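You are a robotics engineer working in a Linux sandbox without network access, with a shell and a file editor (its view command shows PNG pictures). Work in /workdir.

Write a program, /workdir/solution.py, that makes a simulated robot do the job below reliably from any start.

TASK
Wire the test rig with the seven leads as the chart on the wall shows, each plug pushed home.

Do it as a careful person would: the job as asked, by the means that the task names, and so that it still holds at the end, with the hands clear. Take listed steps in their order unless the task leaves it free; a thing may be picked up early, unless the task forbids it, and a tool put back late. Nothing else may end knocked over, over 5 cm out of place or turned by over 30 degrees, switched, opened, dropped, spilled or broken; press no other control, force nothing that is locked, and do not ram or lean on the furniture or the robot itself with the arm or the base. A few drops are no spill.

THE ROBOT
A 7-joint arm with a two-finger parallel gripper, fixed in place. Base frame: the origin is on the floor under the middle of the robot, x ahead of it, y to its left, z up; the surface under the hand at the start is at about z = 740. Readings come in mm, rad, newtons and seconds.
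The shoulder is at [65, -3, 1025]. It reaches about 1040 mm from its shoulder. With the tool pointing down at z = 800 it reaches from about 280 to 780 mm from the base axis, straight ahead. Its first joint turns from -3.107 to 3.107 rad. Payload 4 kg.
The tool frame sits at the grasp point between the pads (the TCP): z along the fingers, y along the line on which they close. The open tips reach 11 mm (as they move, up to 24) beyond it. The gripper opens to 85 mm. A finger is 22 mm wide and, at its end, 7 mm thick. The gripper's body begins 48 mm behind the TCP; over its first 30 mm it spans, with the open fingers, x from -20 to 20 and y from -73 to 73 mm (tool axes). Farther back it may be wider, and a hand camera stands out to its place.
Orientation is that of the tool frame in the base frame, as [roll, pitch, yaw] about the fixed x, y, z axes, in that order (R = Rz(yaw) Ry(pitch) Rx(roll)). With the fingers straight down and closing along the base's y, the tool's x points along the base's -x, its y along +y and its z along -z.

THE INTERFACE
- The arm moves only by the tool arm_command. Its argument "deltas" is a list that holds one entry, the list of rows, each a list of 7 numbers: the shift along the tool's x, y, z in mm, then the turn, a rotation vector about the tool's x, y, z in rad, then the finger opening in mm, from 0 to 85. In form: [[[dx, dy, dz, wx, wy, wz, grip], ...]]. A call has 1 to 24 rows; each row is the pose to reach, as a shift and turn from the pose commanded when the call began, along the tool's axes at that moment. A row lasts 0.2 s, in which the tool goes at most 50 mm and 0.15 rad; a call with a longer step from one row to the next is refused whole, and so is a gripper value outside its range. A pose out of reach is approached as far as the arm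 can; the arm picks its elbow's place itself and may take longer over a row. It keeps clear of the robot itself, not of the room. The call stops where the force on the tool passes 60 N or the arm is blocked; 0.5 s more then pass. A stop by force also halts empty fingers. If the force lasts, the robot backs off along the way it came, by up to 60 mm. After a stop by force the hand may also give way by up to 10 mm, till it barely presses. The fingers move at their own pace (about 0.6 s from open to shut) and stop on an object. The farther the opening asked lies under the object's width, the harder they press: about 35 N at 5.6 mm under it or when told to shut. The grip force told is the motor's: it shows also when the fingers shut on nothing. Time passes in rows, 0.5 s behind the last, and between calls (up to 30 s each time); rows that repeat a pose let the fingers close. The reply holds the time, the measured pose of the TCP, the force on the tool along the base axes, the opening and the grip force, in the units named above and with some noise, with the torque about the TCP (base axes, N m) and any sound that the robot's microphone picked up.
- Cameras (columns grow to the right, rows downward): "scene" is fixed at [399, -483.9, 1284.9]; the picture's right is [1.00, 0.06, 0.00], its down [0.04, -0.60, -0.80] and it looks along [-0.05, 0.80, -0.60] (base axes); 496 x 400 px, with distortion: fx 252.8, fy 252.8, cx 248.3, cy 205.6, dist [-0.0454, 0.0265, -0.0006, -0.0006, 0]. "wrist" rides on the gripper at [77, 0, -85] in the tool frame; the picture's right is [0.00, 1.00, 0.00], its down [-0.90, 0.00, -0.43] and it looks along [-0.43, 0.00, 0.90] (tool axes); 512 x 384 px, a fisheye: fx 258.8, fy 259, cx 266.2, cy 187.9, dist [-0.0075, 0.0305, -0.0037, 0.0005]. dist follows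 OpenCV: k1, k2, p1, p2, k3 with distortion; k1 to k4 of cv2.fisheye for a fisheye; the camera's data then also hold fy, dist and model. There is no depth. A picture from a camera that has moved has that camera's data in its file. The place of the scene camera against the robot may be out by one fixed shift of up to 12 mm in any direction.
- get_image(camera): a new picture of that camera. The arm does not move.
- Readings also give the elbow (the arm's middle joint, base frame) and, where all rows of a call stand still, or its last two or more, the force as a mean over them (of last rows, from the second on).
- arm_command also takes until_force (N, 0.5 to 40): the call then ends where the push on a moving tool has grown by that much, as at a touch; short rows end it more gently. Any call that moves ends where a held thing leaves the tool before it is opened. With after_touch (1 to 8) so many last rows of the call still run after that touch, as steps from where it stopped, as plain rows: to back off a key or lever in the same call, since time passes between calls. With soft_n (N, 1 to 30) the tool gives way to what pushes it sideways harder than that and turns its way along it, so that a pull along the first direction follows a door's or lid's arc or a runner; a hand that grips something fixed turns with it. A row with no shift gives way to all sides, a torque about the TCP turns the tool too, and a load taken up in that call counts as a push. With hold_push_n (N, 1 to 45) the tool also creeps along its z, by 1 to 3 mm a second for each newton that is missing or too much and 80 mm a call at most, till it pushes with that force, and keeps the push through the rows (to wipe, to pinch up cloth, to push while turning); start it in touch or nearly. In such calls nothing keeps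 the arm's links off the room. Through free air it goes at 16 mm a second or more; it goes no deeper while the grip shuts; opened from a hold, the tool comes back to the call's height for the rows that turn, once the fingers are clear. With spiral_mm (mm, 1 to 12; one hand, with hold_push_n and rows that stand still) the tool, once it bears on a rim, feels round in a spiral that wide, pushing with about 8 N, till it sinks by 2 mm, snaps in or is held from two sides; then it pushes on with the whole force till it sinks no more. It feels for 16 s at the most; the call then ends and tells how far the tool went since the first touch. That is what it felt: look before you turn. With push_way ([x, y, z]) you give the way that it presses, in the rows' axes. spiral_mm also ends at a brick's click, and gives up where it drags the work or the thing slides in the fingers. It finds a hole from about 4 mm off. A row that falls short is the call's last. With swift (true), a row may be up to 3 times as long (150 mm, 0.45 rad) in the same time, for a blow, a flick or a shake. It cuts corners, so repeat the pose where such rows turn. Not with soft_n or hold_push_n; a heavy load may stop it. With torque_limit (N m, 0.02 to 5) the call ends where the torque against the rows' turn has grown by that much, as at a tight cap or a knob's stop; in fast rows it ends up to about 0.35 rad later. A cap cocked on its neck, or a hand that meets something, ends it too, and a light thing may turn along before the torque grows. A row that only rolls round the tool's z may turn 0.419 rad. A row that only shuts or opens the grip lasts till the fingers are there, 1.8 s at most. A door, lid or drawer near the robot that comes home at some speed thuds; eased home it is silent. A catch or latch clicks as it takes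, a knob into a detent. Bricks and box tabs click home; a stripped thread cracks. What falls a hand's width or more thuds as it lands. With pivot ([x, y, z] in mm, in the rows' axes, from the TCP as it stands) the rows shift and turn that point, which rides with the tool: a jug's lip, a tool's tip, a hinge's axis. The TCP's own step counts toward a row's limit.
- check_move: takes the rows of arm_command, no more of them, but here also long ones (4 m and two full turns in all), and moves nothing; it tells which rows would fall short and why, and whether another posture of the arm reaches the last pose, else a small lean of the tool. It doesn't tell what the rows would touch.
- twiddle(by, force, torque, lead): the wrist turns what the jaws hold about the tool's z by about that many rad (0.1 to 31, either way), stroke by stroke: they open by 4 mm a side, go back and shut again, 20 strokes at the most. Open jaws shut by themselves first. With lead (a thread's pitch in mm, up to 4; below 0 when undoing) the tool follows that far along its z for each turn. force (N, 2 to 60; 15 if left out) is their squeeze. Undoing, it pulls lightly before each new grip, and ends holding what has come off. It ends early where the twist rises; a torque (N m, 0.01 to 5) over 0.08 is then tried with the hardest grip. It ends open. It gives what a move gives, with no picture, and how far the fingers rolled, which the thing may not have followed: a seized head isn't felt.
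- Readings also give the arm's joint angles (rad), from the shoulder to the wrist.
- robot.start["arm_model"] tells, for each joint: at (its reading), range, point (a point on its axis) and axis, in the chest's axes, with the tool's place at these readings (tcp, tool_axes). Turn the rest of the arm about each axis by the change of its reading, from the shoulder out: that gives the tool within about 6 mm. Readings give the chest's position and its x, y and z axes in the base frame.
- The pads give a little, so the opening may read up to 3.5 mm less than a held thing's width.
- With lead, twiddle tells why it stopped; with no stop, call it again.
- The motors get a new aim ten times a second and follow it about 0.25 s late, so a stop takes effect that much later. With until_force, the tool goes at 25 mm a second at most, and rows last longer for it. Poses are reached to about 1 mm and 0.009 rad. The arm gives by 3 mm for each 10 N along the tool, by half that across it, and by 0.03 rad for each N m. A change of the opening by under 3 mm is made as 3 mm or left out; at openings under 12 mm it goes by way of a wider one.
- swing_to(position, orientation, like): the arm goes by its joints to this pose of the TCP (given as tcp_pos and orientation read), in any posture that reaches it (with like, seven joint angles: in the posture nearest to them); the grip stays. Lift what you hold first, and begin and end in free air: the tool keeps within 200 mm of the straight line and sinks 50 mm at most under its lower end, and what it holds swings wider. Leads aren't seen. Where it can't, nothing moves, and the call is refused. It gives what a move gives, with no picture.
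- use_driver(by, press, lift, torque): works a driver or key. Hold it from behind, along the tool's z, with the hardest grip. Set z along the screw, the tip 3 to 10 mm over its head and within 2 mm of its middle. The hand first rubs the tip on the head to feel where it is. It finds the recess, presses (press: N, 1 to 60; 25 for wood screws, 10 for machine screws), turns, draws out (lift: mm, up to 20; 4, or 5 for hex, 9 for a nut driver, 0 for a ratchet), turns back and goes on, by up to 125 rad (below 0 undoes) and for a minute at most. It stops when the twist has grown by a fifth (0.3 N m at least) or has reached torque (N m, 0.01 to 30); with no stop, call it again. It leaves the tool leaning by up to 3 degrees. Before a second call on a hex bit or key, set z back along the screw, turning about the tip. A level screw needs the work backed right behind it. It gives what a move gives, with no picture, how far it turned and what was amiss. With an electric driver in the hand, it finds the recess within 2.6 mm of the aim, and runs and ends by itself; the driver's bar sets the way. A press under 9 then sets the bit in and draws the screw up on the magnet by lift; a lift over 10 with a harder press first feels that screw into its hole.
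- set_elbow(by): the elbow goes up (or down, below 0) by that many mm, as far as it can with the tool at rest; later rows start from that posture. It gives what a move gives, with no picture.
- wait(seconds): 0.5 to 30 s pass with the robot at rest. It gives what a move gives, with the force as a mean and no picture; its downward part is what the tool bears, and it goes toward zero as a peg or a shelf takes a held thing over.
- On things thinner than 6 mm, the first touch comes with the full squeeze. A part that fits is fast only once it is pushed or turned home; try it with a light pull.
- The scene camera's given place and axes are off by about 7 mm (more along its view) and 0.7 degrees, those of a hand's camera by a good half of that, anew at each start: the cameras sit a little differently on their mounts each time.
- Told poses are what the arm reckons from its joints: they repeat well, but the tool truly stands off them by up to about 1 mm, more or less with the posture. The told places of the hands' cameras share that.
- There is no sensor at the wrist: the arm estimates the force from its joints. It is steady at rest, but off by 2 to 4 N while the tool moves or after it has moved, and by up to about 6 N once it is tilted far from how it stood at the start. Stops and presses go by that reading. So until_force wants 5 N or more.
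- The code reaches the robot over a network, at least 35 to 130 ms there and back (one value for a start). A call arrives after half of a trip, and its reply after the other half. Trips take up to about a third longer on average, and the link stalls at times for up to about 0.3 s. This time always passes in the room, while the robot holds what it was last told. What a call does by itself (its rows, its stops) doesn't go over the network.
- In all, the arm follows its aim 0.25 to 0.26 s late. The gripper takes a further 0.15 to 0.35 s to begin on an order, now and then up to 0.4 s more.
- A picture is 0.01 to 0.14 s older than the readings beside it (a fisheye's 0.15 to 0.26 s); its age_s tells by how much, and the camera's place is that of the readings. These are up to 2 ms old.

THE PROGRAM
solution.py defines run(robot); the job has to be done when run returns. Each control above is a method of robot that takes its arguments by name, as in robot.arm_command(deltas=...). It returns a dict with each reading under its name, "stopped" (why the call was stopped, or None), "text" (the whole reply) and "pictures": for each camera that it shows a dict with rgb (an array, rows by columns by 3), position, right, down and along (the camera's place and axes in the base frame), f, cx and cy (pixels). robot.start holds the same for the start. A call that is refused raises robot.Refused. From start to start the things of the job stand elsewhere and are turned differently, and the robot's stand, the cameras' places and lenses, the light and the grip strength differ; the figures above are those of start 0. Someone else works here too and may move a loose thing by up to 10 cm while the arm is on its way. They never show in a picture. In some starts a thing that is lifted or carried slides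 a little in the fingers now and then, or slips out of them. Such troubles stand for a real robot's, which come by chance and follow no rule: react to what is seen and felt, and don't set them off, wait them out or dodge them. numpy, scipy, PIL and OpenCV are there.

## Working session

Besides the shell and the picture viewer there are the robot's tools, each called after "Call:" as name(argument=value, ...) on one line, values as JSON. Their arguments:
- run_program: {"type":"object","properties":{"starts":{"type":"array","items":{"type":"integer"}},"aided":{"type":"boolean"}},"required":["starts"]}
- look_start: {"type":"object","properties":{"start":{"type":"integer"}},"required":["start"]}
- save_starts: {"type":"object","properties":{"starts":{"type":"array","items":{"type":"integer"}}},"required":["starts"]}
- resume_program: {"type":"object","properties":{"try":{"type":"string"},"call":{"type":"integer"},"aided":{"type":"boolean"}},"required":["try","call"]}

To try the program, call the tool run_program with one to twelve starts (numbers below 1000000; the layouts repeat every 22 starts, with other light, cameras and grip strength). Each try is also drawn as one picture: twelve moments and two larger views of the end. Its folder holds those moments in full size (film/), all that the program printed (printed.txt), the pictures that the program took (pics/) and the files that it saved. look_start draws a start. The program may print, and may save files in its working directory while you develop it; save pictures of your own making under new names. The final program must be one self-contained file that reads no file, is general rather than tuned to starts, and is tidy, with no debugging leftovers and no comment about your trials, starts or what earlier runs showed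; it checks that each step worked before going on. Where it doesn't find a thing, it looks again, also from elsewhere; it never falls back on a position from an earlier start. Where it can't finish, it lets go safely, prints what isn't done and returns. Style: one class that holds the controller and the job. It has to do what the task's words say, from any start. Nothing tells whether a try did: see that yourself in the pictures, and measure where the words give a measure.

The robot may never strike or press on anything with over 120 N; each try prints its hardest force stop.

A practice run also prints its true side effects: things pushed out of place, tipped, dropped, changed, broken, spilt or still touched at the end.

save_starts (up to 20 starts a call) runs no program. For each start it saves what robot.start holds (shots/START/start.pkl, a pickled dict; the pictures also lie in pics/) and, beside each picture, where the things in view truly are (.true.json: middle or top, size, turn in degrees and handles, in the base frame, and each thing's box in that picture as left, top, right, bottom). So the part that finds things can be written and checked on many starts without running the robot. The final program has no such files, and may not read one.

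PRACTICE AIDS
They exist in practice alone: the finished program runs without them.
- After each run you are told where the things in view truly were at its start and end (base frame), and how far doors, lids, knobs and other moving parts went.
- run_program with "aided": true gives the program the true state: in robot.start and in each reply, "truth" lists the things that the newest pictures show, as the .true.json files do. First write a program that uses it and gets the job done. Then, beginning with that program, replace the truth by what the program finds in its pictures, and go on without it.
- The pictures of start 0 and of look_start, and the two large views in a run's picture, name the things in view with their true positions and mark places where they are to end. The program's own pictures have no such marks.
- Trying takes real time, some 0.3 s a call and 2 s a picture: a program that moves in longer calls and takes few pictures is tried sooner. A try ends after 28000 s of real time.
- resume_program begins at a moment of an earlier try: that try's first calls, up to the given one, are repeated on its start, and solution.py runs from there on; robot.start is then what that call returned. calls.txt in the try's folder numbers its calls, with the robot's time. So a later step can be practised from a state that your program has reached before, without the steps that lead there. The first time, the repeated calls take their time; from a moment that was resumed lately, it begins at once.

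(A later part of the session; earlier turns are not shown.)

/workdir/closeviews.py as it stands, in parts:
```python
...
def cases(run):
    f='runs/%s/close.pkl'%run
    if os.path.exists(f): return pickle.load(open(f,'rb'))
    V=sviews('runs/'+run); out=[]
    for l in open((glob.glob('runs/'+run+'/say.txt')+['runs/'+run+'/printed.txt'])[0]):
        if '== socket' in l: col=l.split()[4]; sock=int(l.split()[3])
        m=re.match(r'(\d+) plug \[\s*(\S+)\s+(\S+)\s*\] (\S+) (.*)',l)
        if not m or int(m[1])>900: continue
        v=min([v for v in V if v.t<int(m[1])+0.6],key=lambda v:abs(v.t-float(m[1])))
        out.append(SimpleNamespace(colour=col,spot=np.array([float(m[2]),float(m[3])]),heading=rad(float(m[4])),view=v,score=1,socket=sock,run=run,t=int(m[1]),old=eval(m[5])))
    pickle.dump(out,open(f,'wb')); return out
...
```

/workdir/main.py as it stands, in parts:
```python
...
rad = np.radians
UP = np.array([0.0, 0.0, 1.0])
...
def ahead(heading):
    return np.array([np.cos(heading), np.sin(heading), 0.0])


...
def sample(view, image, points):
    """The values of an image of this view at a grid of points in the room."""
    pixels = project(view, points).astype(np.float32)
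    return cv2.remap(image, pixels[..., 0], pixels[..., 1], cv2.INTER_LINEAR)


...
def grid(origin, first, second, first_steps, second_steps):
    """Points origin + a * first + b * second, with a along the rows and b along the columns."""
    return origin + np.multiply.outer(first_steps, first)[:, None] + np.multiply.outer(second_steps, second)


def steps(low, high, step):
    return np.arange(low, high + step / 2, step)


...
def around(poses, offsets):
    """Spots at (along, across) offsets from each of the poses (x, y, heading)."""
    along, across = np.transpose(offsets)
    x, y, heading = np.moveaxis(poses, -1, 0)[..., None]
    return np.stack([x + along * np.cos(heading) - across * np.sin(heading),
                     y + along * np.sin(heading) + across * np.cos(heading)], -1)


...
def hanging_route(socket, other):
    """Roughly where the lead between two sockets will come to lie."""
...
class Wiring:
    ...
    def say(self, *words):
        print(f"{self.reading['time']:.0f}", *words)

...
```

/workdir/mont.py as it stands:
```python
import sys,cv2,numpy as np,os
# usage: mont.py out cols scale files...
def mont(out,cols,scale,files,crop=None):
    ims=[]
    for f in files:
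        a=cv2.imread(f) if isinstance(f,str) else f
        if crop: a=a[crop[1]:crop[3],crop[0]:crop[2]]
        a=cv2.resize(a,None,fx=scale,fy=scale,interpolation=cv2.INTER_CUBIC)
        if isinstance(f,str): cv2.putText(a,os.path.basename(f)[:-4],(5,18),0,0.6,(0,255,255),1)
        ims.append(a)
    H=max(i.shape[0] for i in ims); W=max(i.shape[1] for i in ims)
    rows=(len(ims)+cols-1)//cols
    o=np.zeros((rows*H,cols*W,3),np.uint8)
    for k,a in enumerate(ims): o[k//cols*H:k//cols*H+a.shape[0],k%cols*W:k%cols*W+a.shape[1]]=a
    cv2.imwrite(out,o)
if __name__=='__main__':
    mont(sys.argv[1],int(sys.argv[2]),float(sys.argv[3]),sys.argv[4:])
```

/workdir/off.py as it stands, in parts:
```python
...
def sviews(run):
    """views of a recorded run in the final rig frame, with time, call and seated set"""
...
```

View /workdir/v/a.png

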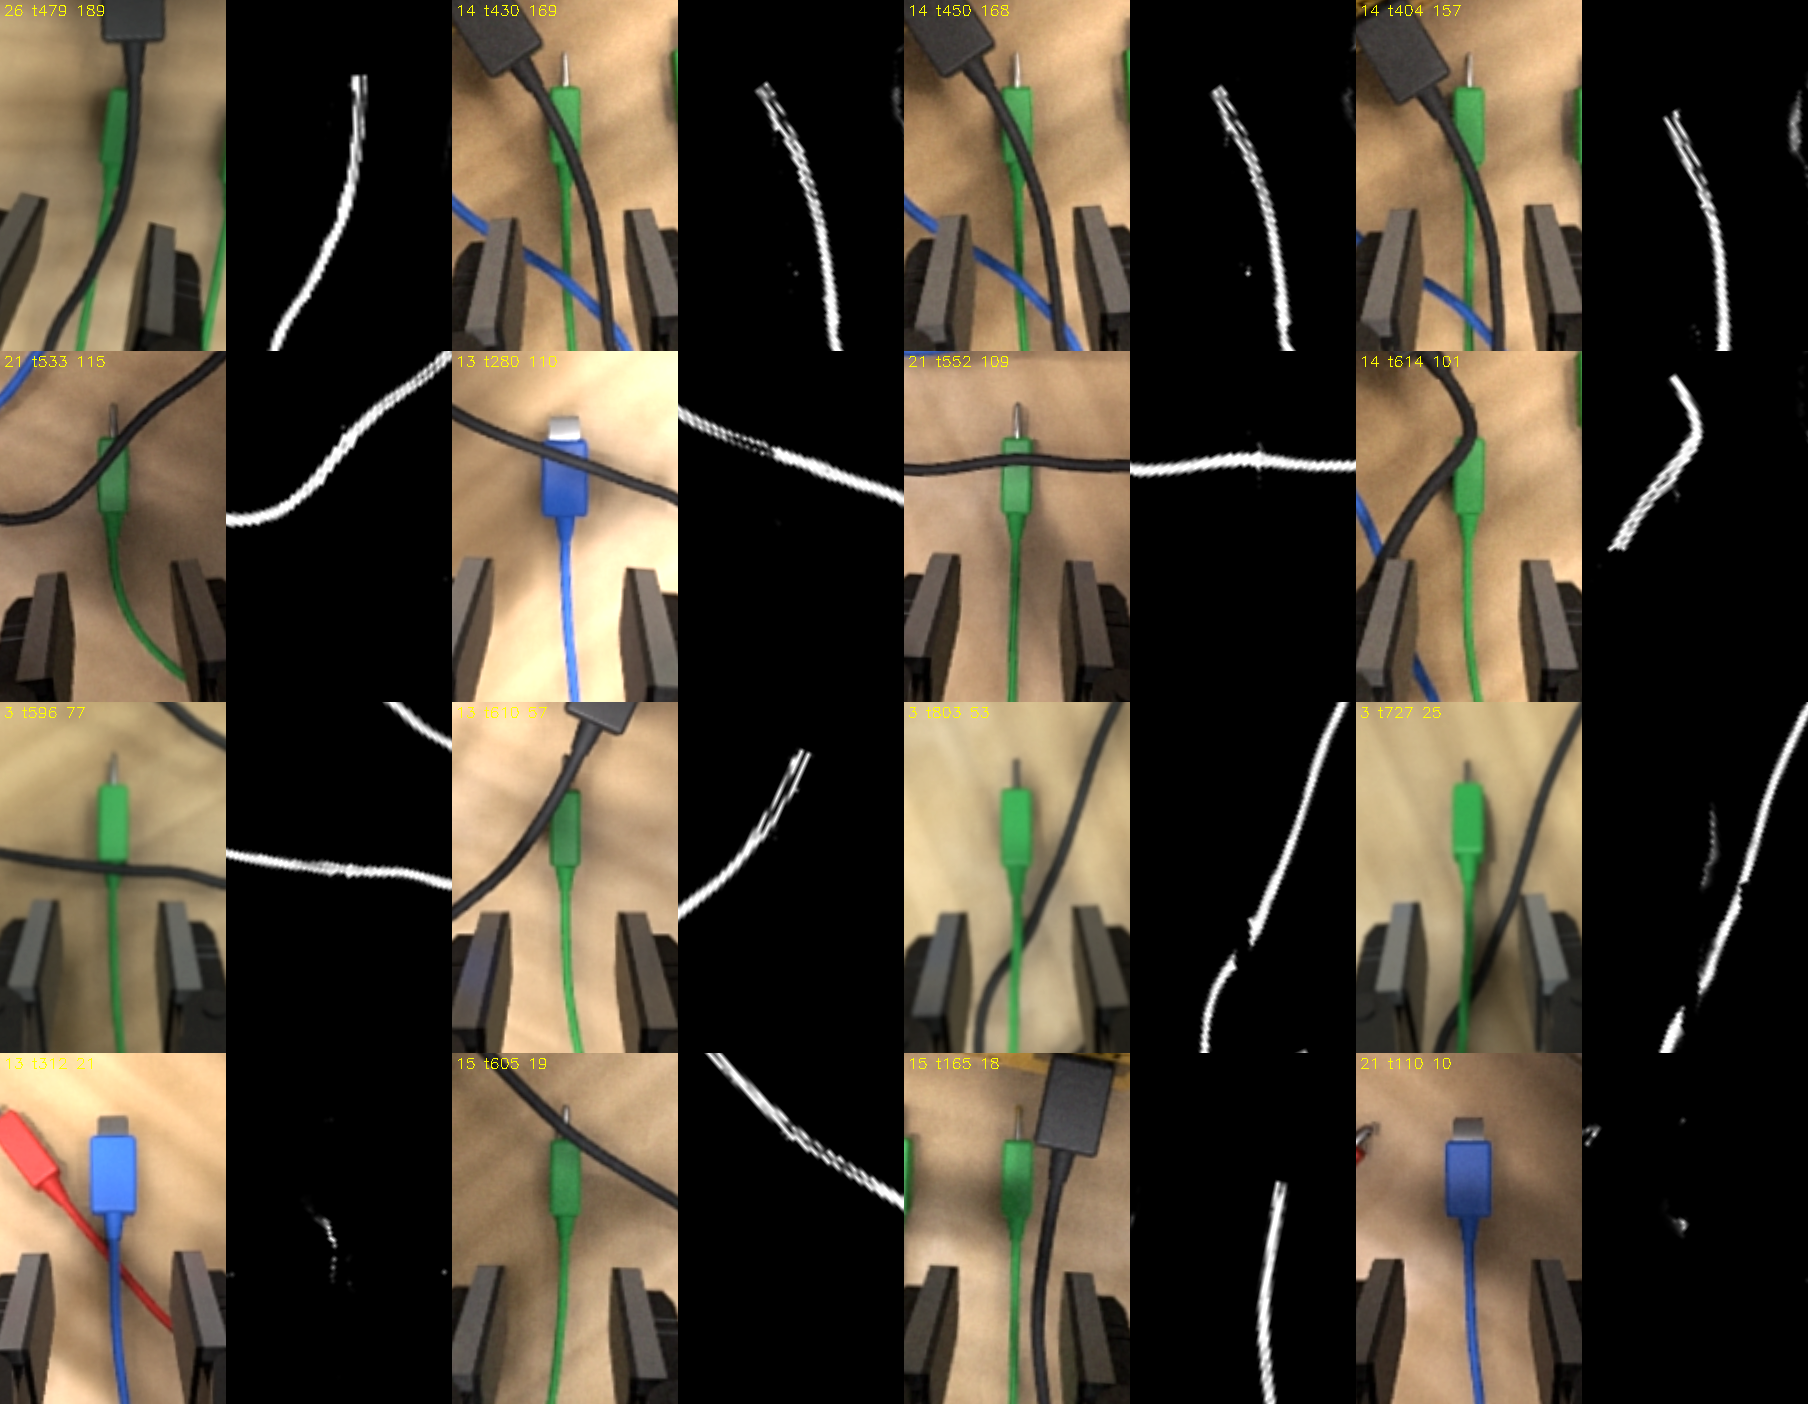

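```bash
cd /workdir && cat > t31.py <<'E'
from off import *
import re
from mont import mont
COL=dict(red=(0,0,255),yellow=(0,220,255),blue=(255,100,0),green=(0,255,0),black=(255,255,255))
ims=[]
for run in sorted(sum((glob.glob('runs/'+a) for a in sys.argv[1:]),[]))[:12]:
    V=sviews(run); H=[v for v in V if v.place[2]>1060 and len(v.seated)==14][-3:]
    if len(H)<3: continue
    k=0.75; P=grid(752*UP,ahead(0),ahead(np.pi/2),steps(10,-260,-1/k),steps(420,-420,-1/k))
    S=np.stack([sample(v,v.rgb,P) for v in H]); idx=np.argmin([abs(P[...,1]-v.place[1]) for v in H],0)
    im=np.take_along_axis(S,idx[None,...,None],0)[0][...,::-1].copy()
    px=lambda q:np.stack([(420-q[:,1])*k,(10-q[:,0])*k],1).astype(np.int32)
    for a,b in [(0,2),(1,4),(3,5),(6,9),(7,10),(8,12),(11,13)]:
        for q in px(hanging_route(a,b))[::2]: cv2.circle(im,tuple(q),1,(255,255,255),-1)
    l=[l for l in open((glob.glob(run+'/say.txt')+[run+'/printed.txt'])[0]) if 'survey' in l][0]
    for c,x,y,h in re.findall(r'(\w+)\((-?\d+),(-?\d+),(-?\d+)',l):
        col=[v for n,v in COL.items() if n.startswith(c)][0]
        cv2.polylines(im,[px(around(np.array([float(x),float(y),rad(float(h))]),[(15,6),(24,0),(15,-6),(-15,-6),(-15,6)]))],True,col,1,cv2.LINE_AA)
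    cv2.putText(im,run[9:],(3,195),0,0.5,(0,0,0)); ims.append(im)
mont('v/a.png',3,1,ims)
E
python3 t31.py '016*' '014_start[569]' '014_start10'
```

```text
(no output)
```

View /workdir/v/a.png

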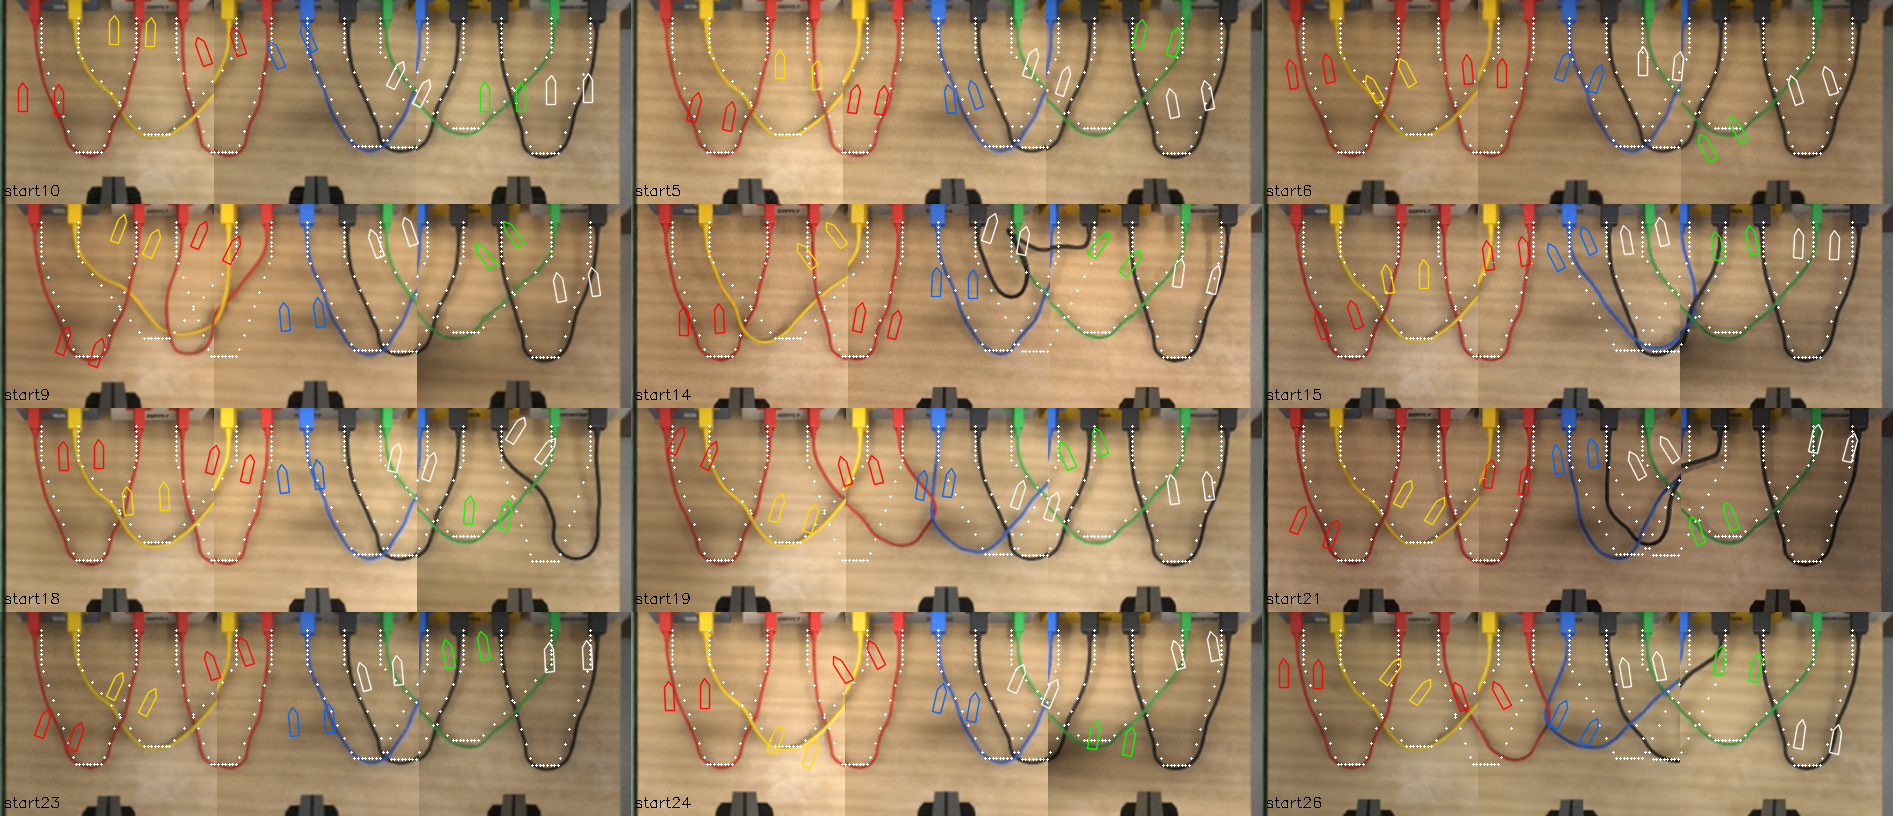

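```bash
cd /workdir; ls; wc -l src/*.py; cat src/a_base.py
```

```text
__pycache__
brief.py
build.py
cal2.pkl
calls.py
closeviews.py
dev.py
e1.py
e2.py
e3.py
e4.py
ed.py
exp1.py
geo.py
held.py
init.pkl
kin.py
main.py
mont.py
off.py
pics
pics.py
pushes.py
runs
shots
solution.py
src
src_v1
src_v2
src_v3
src_v4
start0
t1.py
t10.py
t11.py
t12.py
t13.py
t14.py
t15.py
t16.py
t17.py
t18.py
t19.py
t2.py
t20.py
t21.py
t22.py
t23.py
t24.py
t25.py
t26.py
t27.py
t28.py
t29.py
t3.py
t30.py
t31.py
t4.py
t5.py
t6.py
t7.py
t8.py
t9.py
truth.py
v
v10.pkl
  230 src/a_base.py
   94 src/b_rig.py
   50 src/c_chart.py
  220 src/d_plugs.py
  127 src/e_plan.py
  536 src/z_ctrl.py
 1257 total
"""Wires the test rig with its seven leads, as the chart on the wall shows.

Lengths are in mm and angles in rad. Once the rig is found, everything is reckoned in the rig
frame: x points into the front panels (they are the plane x = 0), y to the left, z up from the floor.
"""
from functools import lru_cache
from itertools import combinations, permutations
from types import SimpleNamespace

import cv2
import numpy as np
from scipy import ndimage
from scipy.optimize import least_squares
from scipy.spatial.transform import Rotation

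rad = np.radians
UP = np.array([0.0, 0.0, 1.0])

# The rig: its sockets from left to right, each in the middle of a coloured plate.
TABLE_Z = 740.0
SOCKET_Z = 780.0
PLATE = np.array([32.0, 23.0])
PLATE_CORNERS = np.array([[0, y, z] for y in (-0.5, 0.5) for z in (-0.5, 0.5)])
SOCKET_NAMES = ("hub DC IN", "hub NET", "supply OUT 1", "supply OUT 2", "console NET", "console DC IN",
                "console USB", "console VIDEO", "console AUDIO", "analyser USB", "analyser IN",
                "analyser OUT", "monitor AUDIO", "monitor VIDEO")
SOCKET_COLOURS = ("red", "yellow", "red", "red", "yellow", "red", "blue", "black", "green", "blue",
                  "black", "black", "green", "black")
SOCKET_Y = 365.0 - np.cumsum([0, 49, 78, 53, 80, 47, 48, 49, 48, 63, 48, 50, 67, 52])
# Devices as (left side, right side, top).
DEVICES = ((392, 288, 807), (274, 149, 843), (132, -114, 808), (-125, -271, 828), (-285, -401, 905))
WALL_X = 200.0
TABLE_X, TABLE_Y = (-328.0, 0.0), (-408.0, 412.0)

# The leads: width and height of a plug's body, and the length of its metal tip.
PLUGS = {"red": (13.0, 13.0, 9.0), "yellow": (16.0, 14.0, 12.0), "blue": (18.0, 12.0, 8.5),
         "green": (12.0, 12.0, 14.0), "black": (21.0, 12.0, 8.5)}
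COLOURS = list(PLUGS)
BODY = 30.0
CABLE = 368.0
STRIDE = 6.0
# Ways to offer a plug that may have lain askew when it was gripped: nose up (degrees), to the left, up.
OFFERS = ((0, 0, 0), (6, 0, 0), (-6, 0, -3), (13, 0, 0), (0, 0, -3), (0, 0, 3), (-11, 0, -5.5), (19, 0, 0), (0, 3, 0), (0, -3, 0))

# The hand, in tool axes.
CAMERA = np.array([77.0, 0.0, -85.0])
FINGER_END = 24.0
FINGER_HALF = 11.0
WRIST_BEHIND = 309.5
SAG, NOD = 0.35, 0.0025
SHOULDER = np.array([60.0, 0.0, 1025.0])
UPPER_ARM, FOREARM = 420.0, 315.0


# ---------------------------------------------------------------- geometry and the camera

def ahead(heading):
    return np.array([np.cos(heading), np.sin(heading), 0.0])


def turned(heading):
    return np.column_stack([ahead(heading), ahead(heading + np.pi / 2), UP])


def wrap(angle):
    return (angle + np.pi) % (2 * np.pi) - np.pi


def ramp(value, low, high):
    return np.clip((value - low) / (high - low), 0.0, 1.0)


def hand_axes(heading, tilt):
    """Tool axes with the fingers `tilt` off the vertical towards `heading`, the camera in front."""
    x = np.cos(tilt) * ahead(heading) + np.sin(tilt) * UP
    z = np.sin(tilt) * ahead(heading) - np.cos(tilt) * UP
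    return np.column_stack([x, np.cross(z, x), z])


def box(xs, ys, zs):
    return np.array([[x, y, z] for x in xs for y in ys for z in zs], float)


def gripper_parts(opening):
    """The palm, and the pad, carrier and two links of each finger, as convex parts in tool axes."""
    y = opening / 2
    end = FINGER_END - 57 + np.sqrt(57 ** 2 - (y - 5) ** 2)
    crank = 0.58 - np.arcsin((y - 5) / 57)
    knuckle_y, knuckle_z = 31 + 32 * np.cos(crank), -85 + 32 * np.sin(crank)
    finger = [box((-11, 11), (y, y + 7.5), (end, end - 38)),
              np.vstack([box((-8, 8), (y, y + 12.5), (end - 10, end - 38)), box((-8, 8), (y + 15,), (end - 38,))]),
              np.vstack([box((-19, 19), (y + 1, y + 14), (end - 46,)), box((-19, 19), (7, 19), (-85,)),
                         box((-8, 8), (y + 25,), (end - 48,))]),
              np.vstack([box((-14, 14), (y + 18, y + 31), (end - 50,)),
                         box((-14, 14), (knuckle_y + 7,), (knuckle_z + 4, knuckle_z - 7)), box((-14, 14), (25,), (-85,))])]
    palm = np.vstack([box((-20, 20), (-30, 30), (-55,)), box((-33, 33), (-33, 33), (-90,))])
    return [palm] + [part * [1, side, 1] for part in finger for side in (1, -1)]


def pose(place, heading, tilt):
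    return SimpleNamespace(place=np.array(place, float), heading=heading, tilt=tilt)


def between(start, end, step):
    """Poses along the straight way from one pose to another, at most a step apart, without the first."""
    shift, turn, nod = end.place - start.place, end.heading - start.heading, end.tilt - start.tilt
    count = int(max(1, np.ceil(np.linalg.norm(shift) / step), np.ceil(np.hypot(turn, nod) / 0.12)))
    return [pose(start.place + share * shift, start.heading + share * turn, start.tilt + share * nod)
            for share in np.arange(1, count + 1) / count]


def shifted(start, shift):
    return pose(start.place + shift, start.heading, start.tilt)


def drawn_back(start, distance):
    """The pose that lies this far back along the fingers."""
    return shifted(start, -distance * hand_axes(start.heading, start.tilt)[:, 2])


@lru_cache(maxsize=None)
def hand_points(opening):
    """Points all over the hand, in tool axes, and the margin that each needs (some for the cameras)."""
    housings = [np.vstack([box((96,), (-22, 22), (-76,)), box((58,), (-22, 22), (-94,)), box((107,), (-22, 22), (-99, -117))]),
                box((-58, 78), (-48, 48), (-150, -190)), box((-58,), (-22, 22), (-75, -125))]
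    points = [np.unique(np.vstack([(part[:, None] * share + part * (1 - share)).reshape(-1, 3)
                                   for part in parts for share in (0.25, 0.5)]).round(1), axis=0)
              for parts in (gripper_parts(opening), housings)]
    return np.vstack(points), np.repeat([0.0, 10.0], [len(part) for part in points])


def seated_box(socket):
    """The lowest and the highest corner of the plug in a socket, with its boot."""
    width, height, _ = PLUGS[SOCKET_COLOURS[socket]]
    return [0, SOCKET_Y[socket], SOCKET_Z] + np.array([[-BODY - 8, -width / 2, -height / 2], [0, width / 2, height / 2]])


def clearance(target, opening, seated=()):
    """How far the hand stays from the devices, the wall and the plugs in these sockets (up to 30)."""
    points, margins = hand_points(round(opening))
    points = target.place + points @ hand_axes(target.heading, target.tilt).T
    obstacles = [((0, right, 0), (WALL_X, left, top)) for left, right, top in DEVICES]
    obstacles += [((WALL_X, -2000, 0), (2000, 2000, 2000)), *map(seated_box, seated)]
    near = points[:, 0] > -75
    return min((np.linalg.norm(points[near] - np.clip(points[near], *corners), axis=1) - margins[near]).min(initial=30.0)
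               for corners in obstacles)


def posture(place, axes):
    """Joint angles that bring the tool to a pose in the base frame with the elbow up."""
    wrist = place - WRIST_BEHIND * axes[:, 2] - SHOULDER
    reach = np.linalg.norm(wrist)
    turn = np.arctan2(wrist[1], wrist[0])
    lean = np.arccos(wrist[2] / reach) - np.arccos(np.clip((UPPER_ARM ** 2 + reach ** 2 - FOREARM ** 2) / (2 * UPPER_ARM * reach), -1, 1))
    bend = np.arccos(np.clip((reach ** 2 - UPPER_ARM ** 2 - FOREARM ** 2) / (2 * UPPER_ARM * FOREARM), -1, 1))
    roll, pitch, spin = (Rotation.from_euler("ZY", [turn, lean + bend]).inv() * Rotation.from_matrix(axes * [-1, -1, 1])).as_euler("ZYZ")
    return np.array([turn, lean, 0.0, bend, -roll, pitch, -spin])


def camera_pose(place, heading, tilt):
    """The pose of the hand that brings its camera to `place`."""
    return pose(np.array(place, float) - hand_axes(heading, tilt) @ CAMERA, heading, tilt)


def mount(view, error):
    """Sets a view's camera from its told place and the mounting error (shift, turn; camera axes)."""
    view.place = view.told_place + view.told_axes @ error[:3]
    view.axes = view.told_axes @ Rotation.from_rotvec(error[3:]).as_matrix()


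def project(view, points):
    """Pixels at which the fisheye camera sees the points."""
    x, y, z = np.moveaxis((points - view.place) @ view.axes, -1, 0)
    off = np.hypot(x, y) + 1e-9
    angle = np.arctan2(off, z)
    scale = angle * np.polyval([*view.dist[::-1], 1.0], angle * angle) / off
    return np.stack([x * scale, y * scale], -1) * view.focal + view.centre


def sample(view, image, points):
    """The values of an image of this view at a grid of points in the room."""
    pixels = project(view, points).astype(np.float32)
    return cv2.remap(image, pixels[..., 0], pixels[..., 1], cv2.INTER_LINEAR)


def in_sight(view, points):
    """Which points of a grid lie in the picture and aren't hidden by the hand."""
    return sample(view, view.clear, points) > 0.5


def outline(view, parts):
    """A mask of the pixels covered by these convex parts, each given by its corners."""
    mask = np.zeros(view.rgb.shape[:2], np.uint8)
    for corners in parts:
        cv2.fillConvexPoly(mask, cv2.convexHull(np.round(project(view, corners)).astype(np.int32)), 1)
    return mask


def unhidden(view, seated):
    """A mask of the pixels inside the lens's circle that show neither the fingers nor a seated plug."""
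    plugs = [box(*seated_box(socket).T) for socket in seated]
    hidden = outline(view, [view.tcp + part @ view.tool.T for part in gripper_parts(view.opening)]
                     + [corners for corners in plugs if ((corners - view.place) @ view.axes[:, 2] > 20).all()])
    rows, columns = np.indices(hidden.shape)
    hidden[np.hypot(columns - view.centre[0], rows - view.centre[1]) > 268] = 1
    hidden[[0, -1]] = hidden[:, [0, -1]] = 1
    return 1 - cv2.dilate(hidden, np.ones((5, 5), np.uint8)).astype(np.float32)


def grid(origin, first, second, first_steps, second_steps):
    """Points origin + a * first + b * second, with a along the rows and b along the columns."""
    return origin + np.multiply.outer(first_steps, first)[:, None] + np.multiply.outer(second_steps, second)


def steps(low, high, step):
    return np.arange(low, high + step / 2, step)


def chroma(rgb, blur=0.7):
    """Per pixel: log red/green, log green/blue and log brightness."""
    red, green, blue = np.moveaxis(np.log(cv2.GaussianBlur(rgb.astype(np.float32), (0, 0), blur) + 8), -1, 0)
    return np.stack([red - green, green - blue, (red + green + blue) / 3], -1)


def tint(rgb, colour):
    """Per pixel: how strongly it tends towards a lead's colour."""
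    a, b, light = np.moveaxis(chroma(rgb, 1.0), -1, 0)
    return {"red": a, "yellow": b + a / 2, "blue": -a - b, "green": b / 2 - a, "black": -light - 0.8 * (a + b)}[colour]
```

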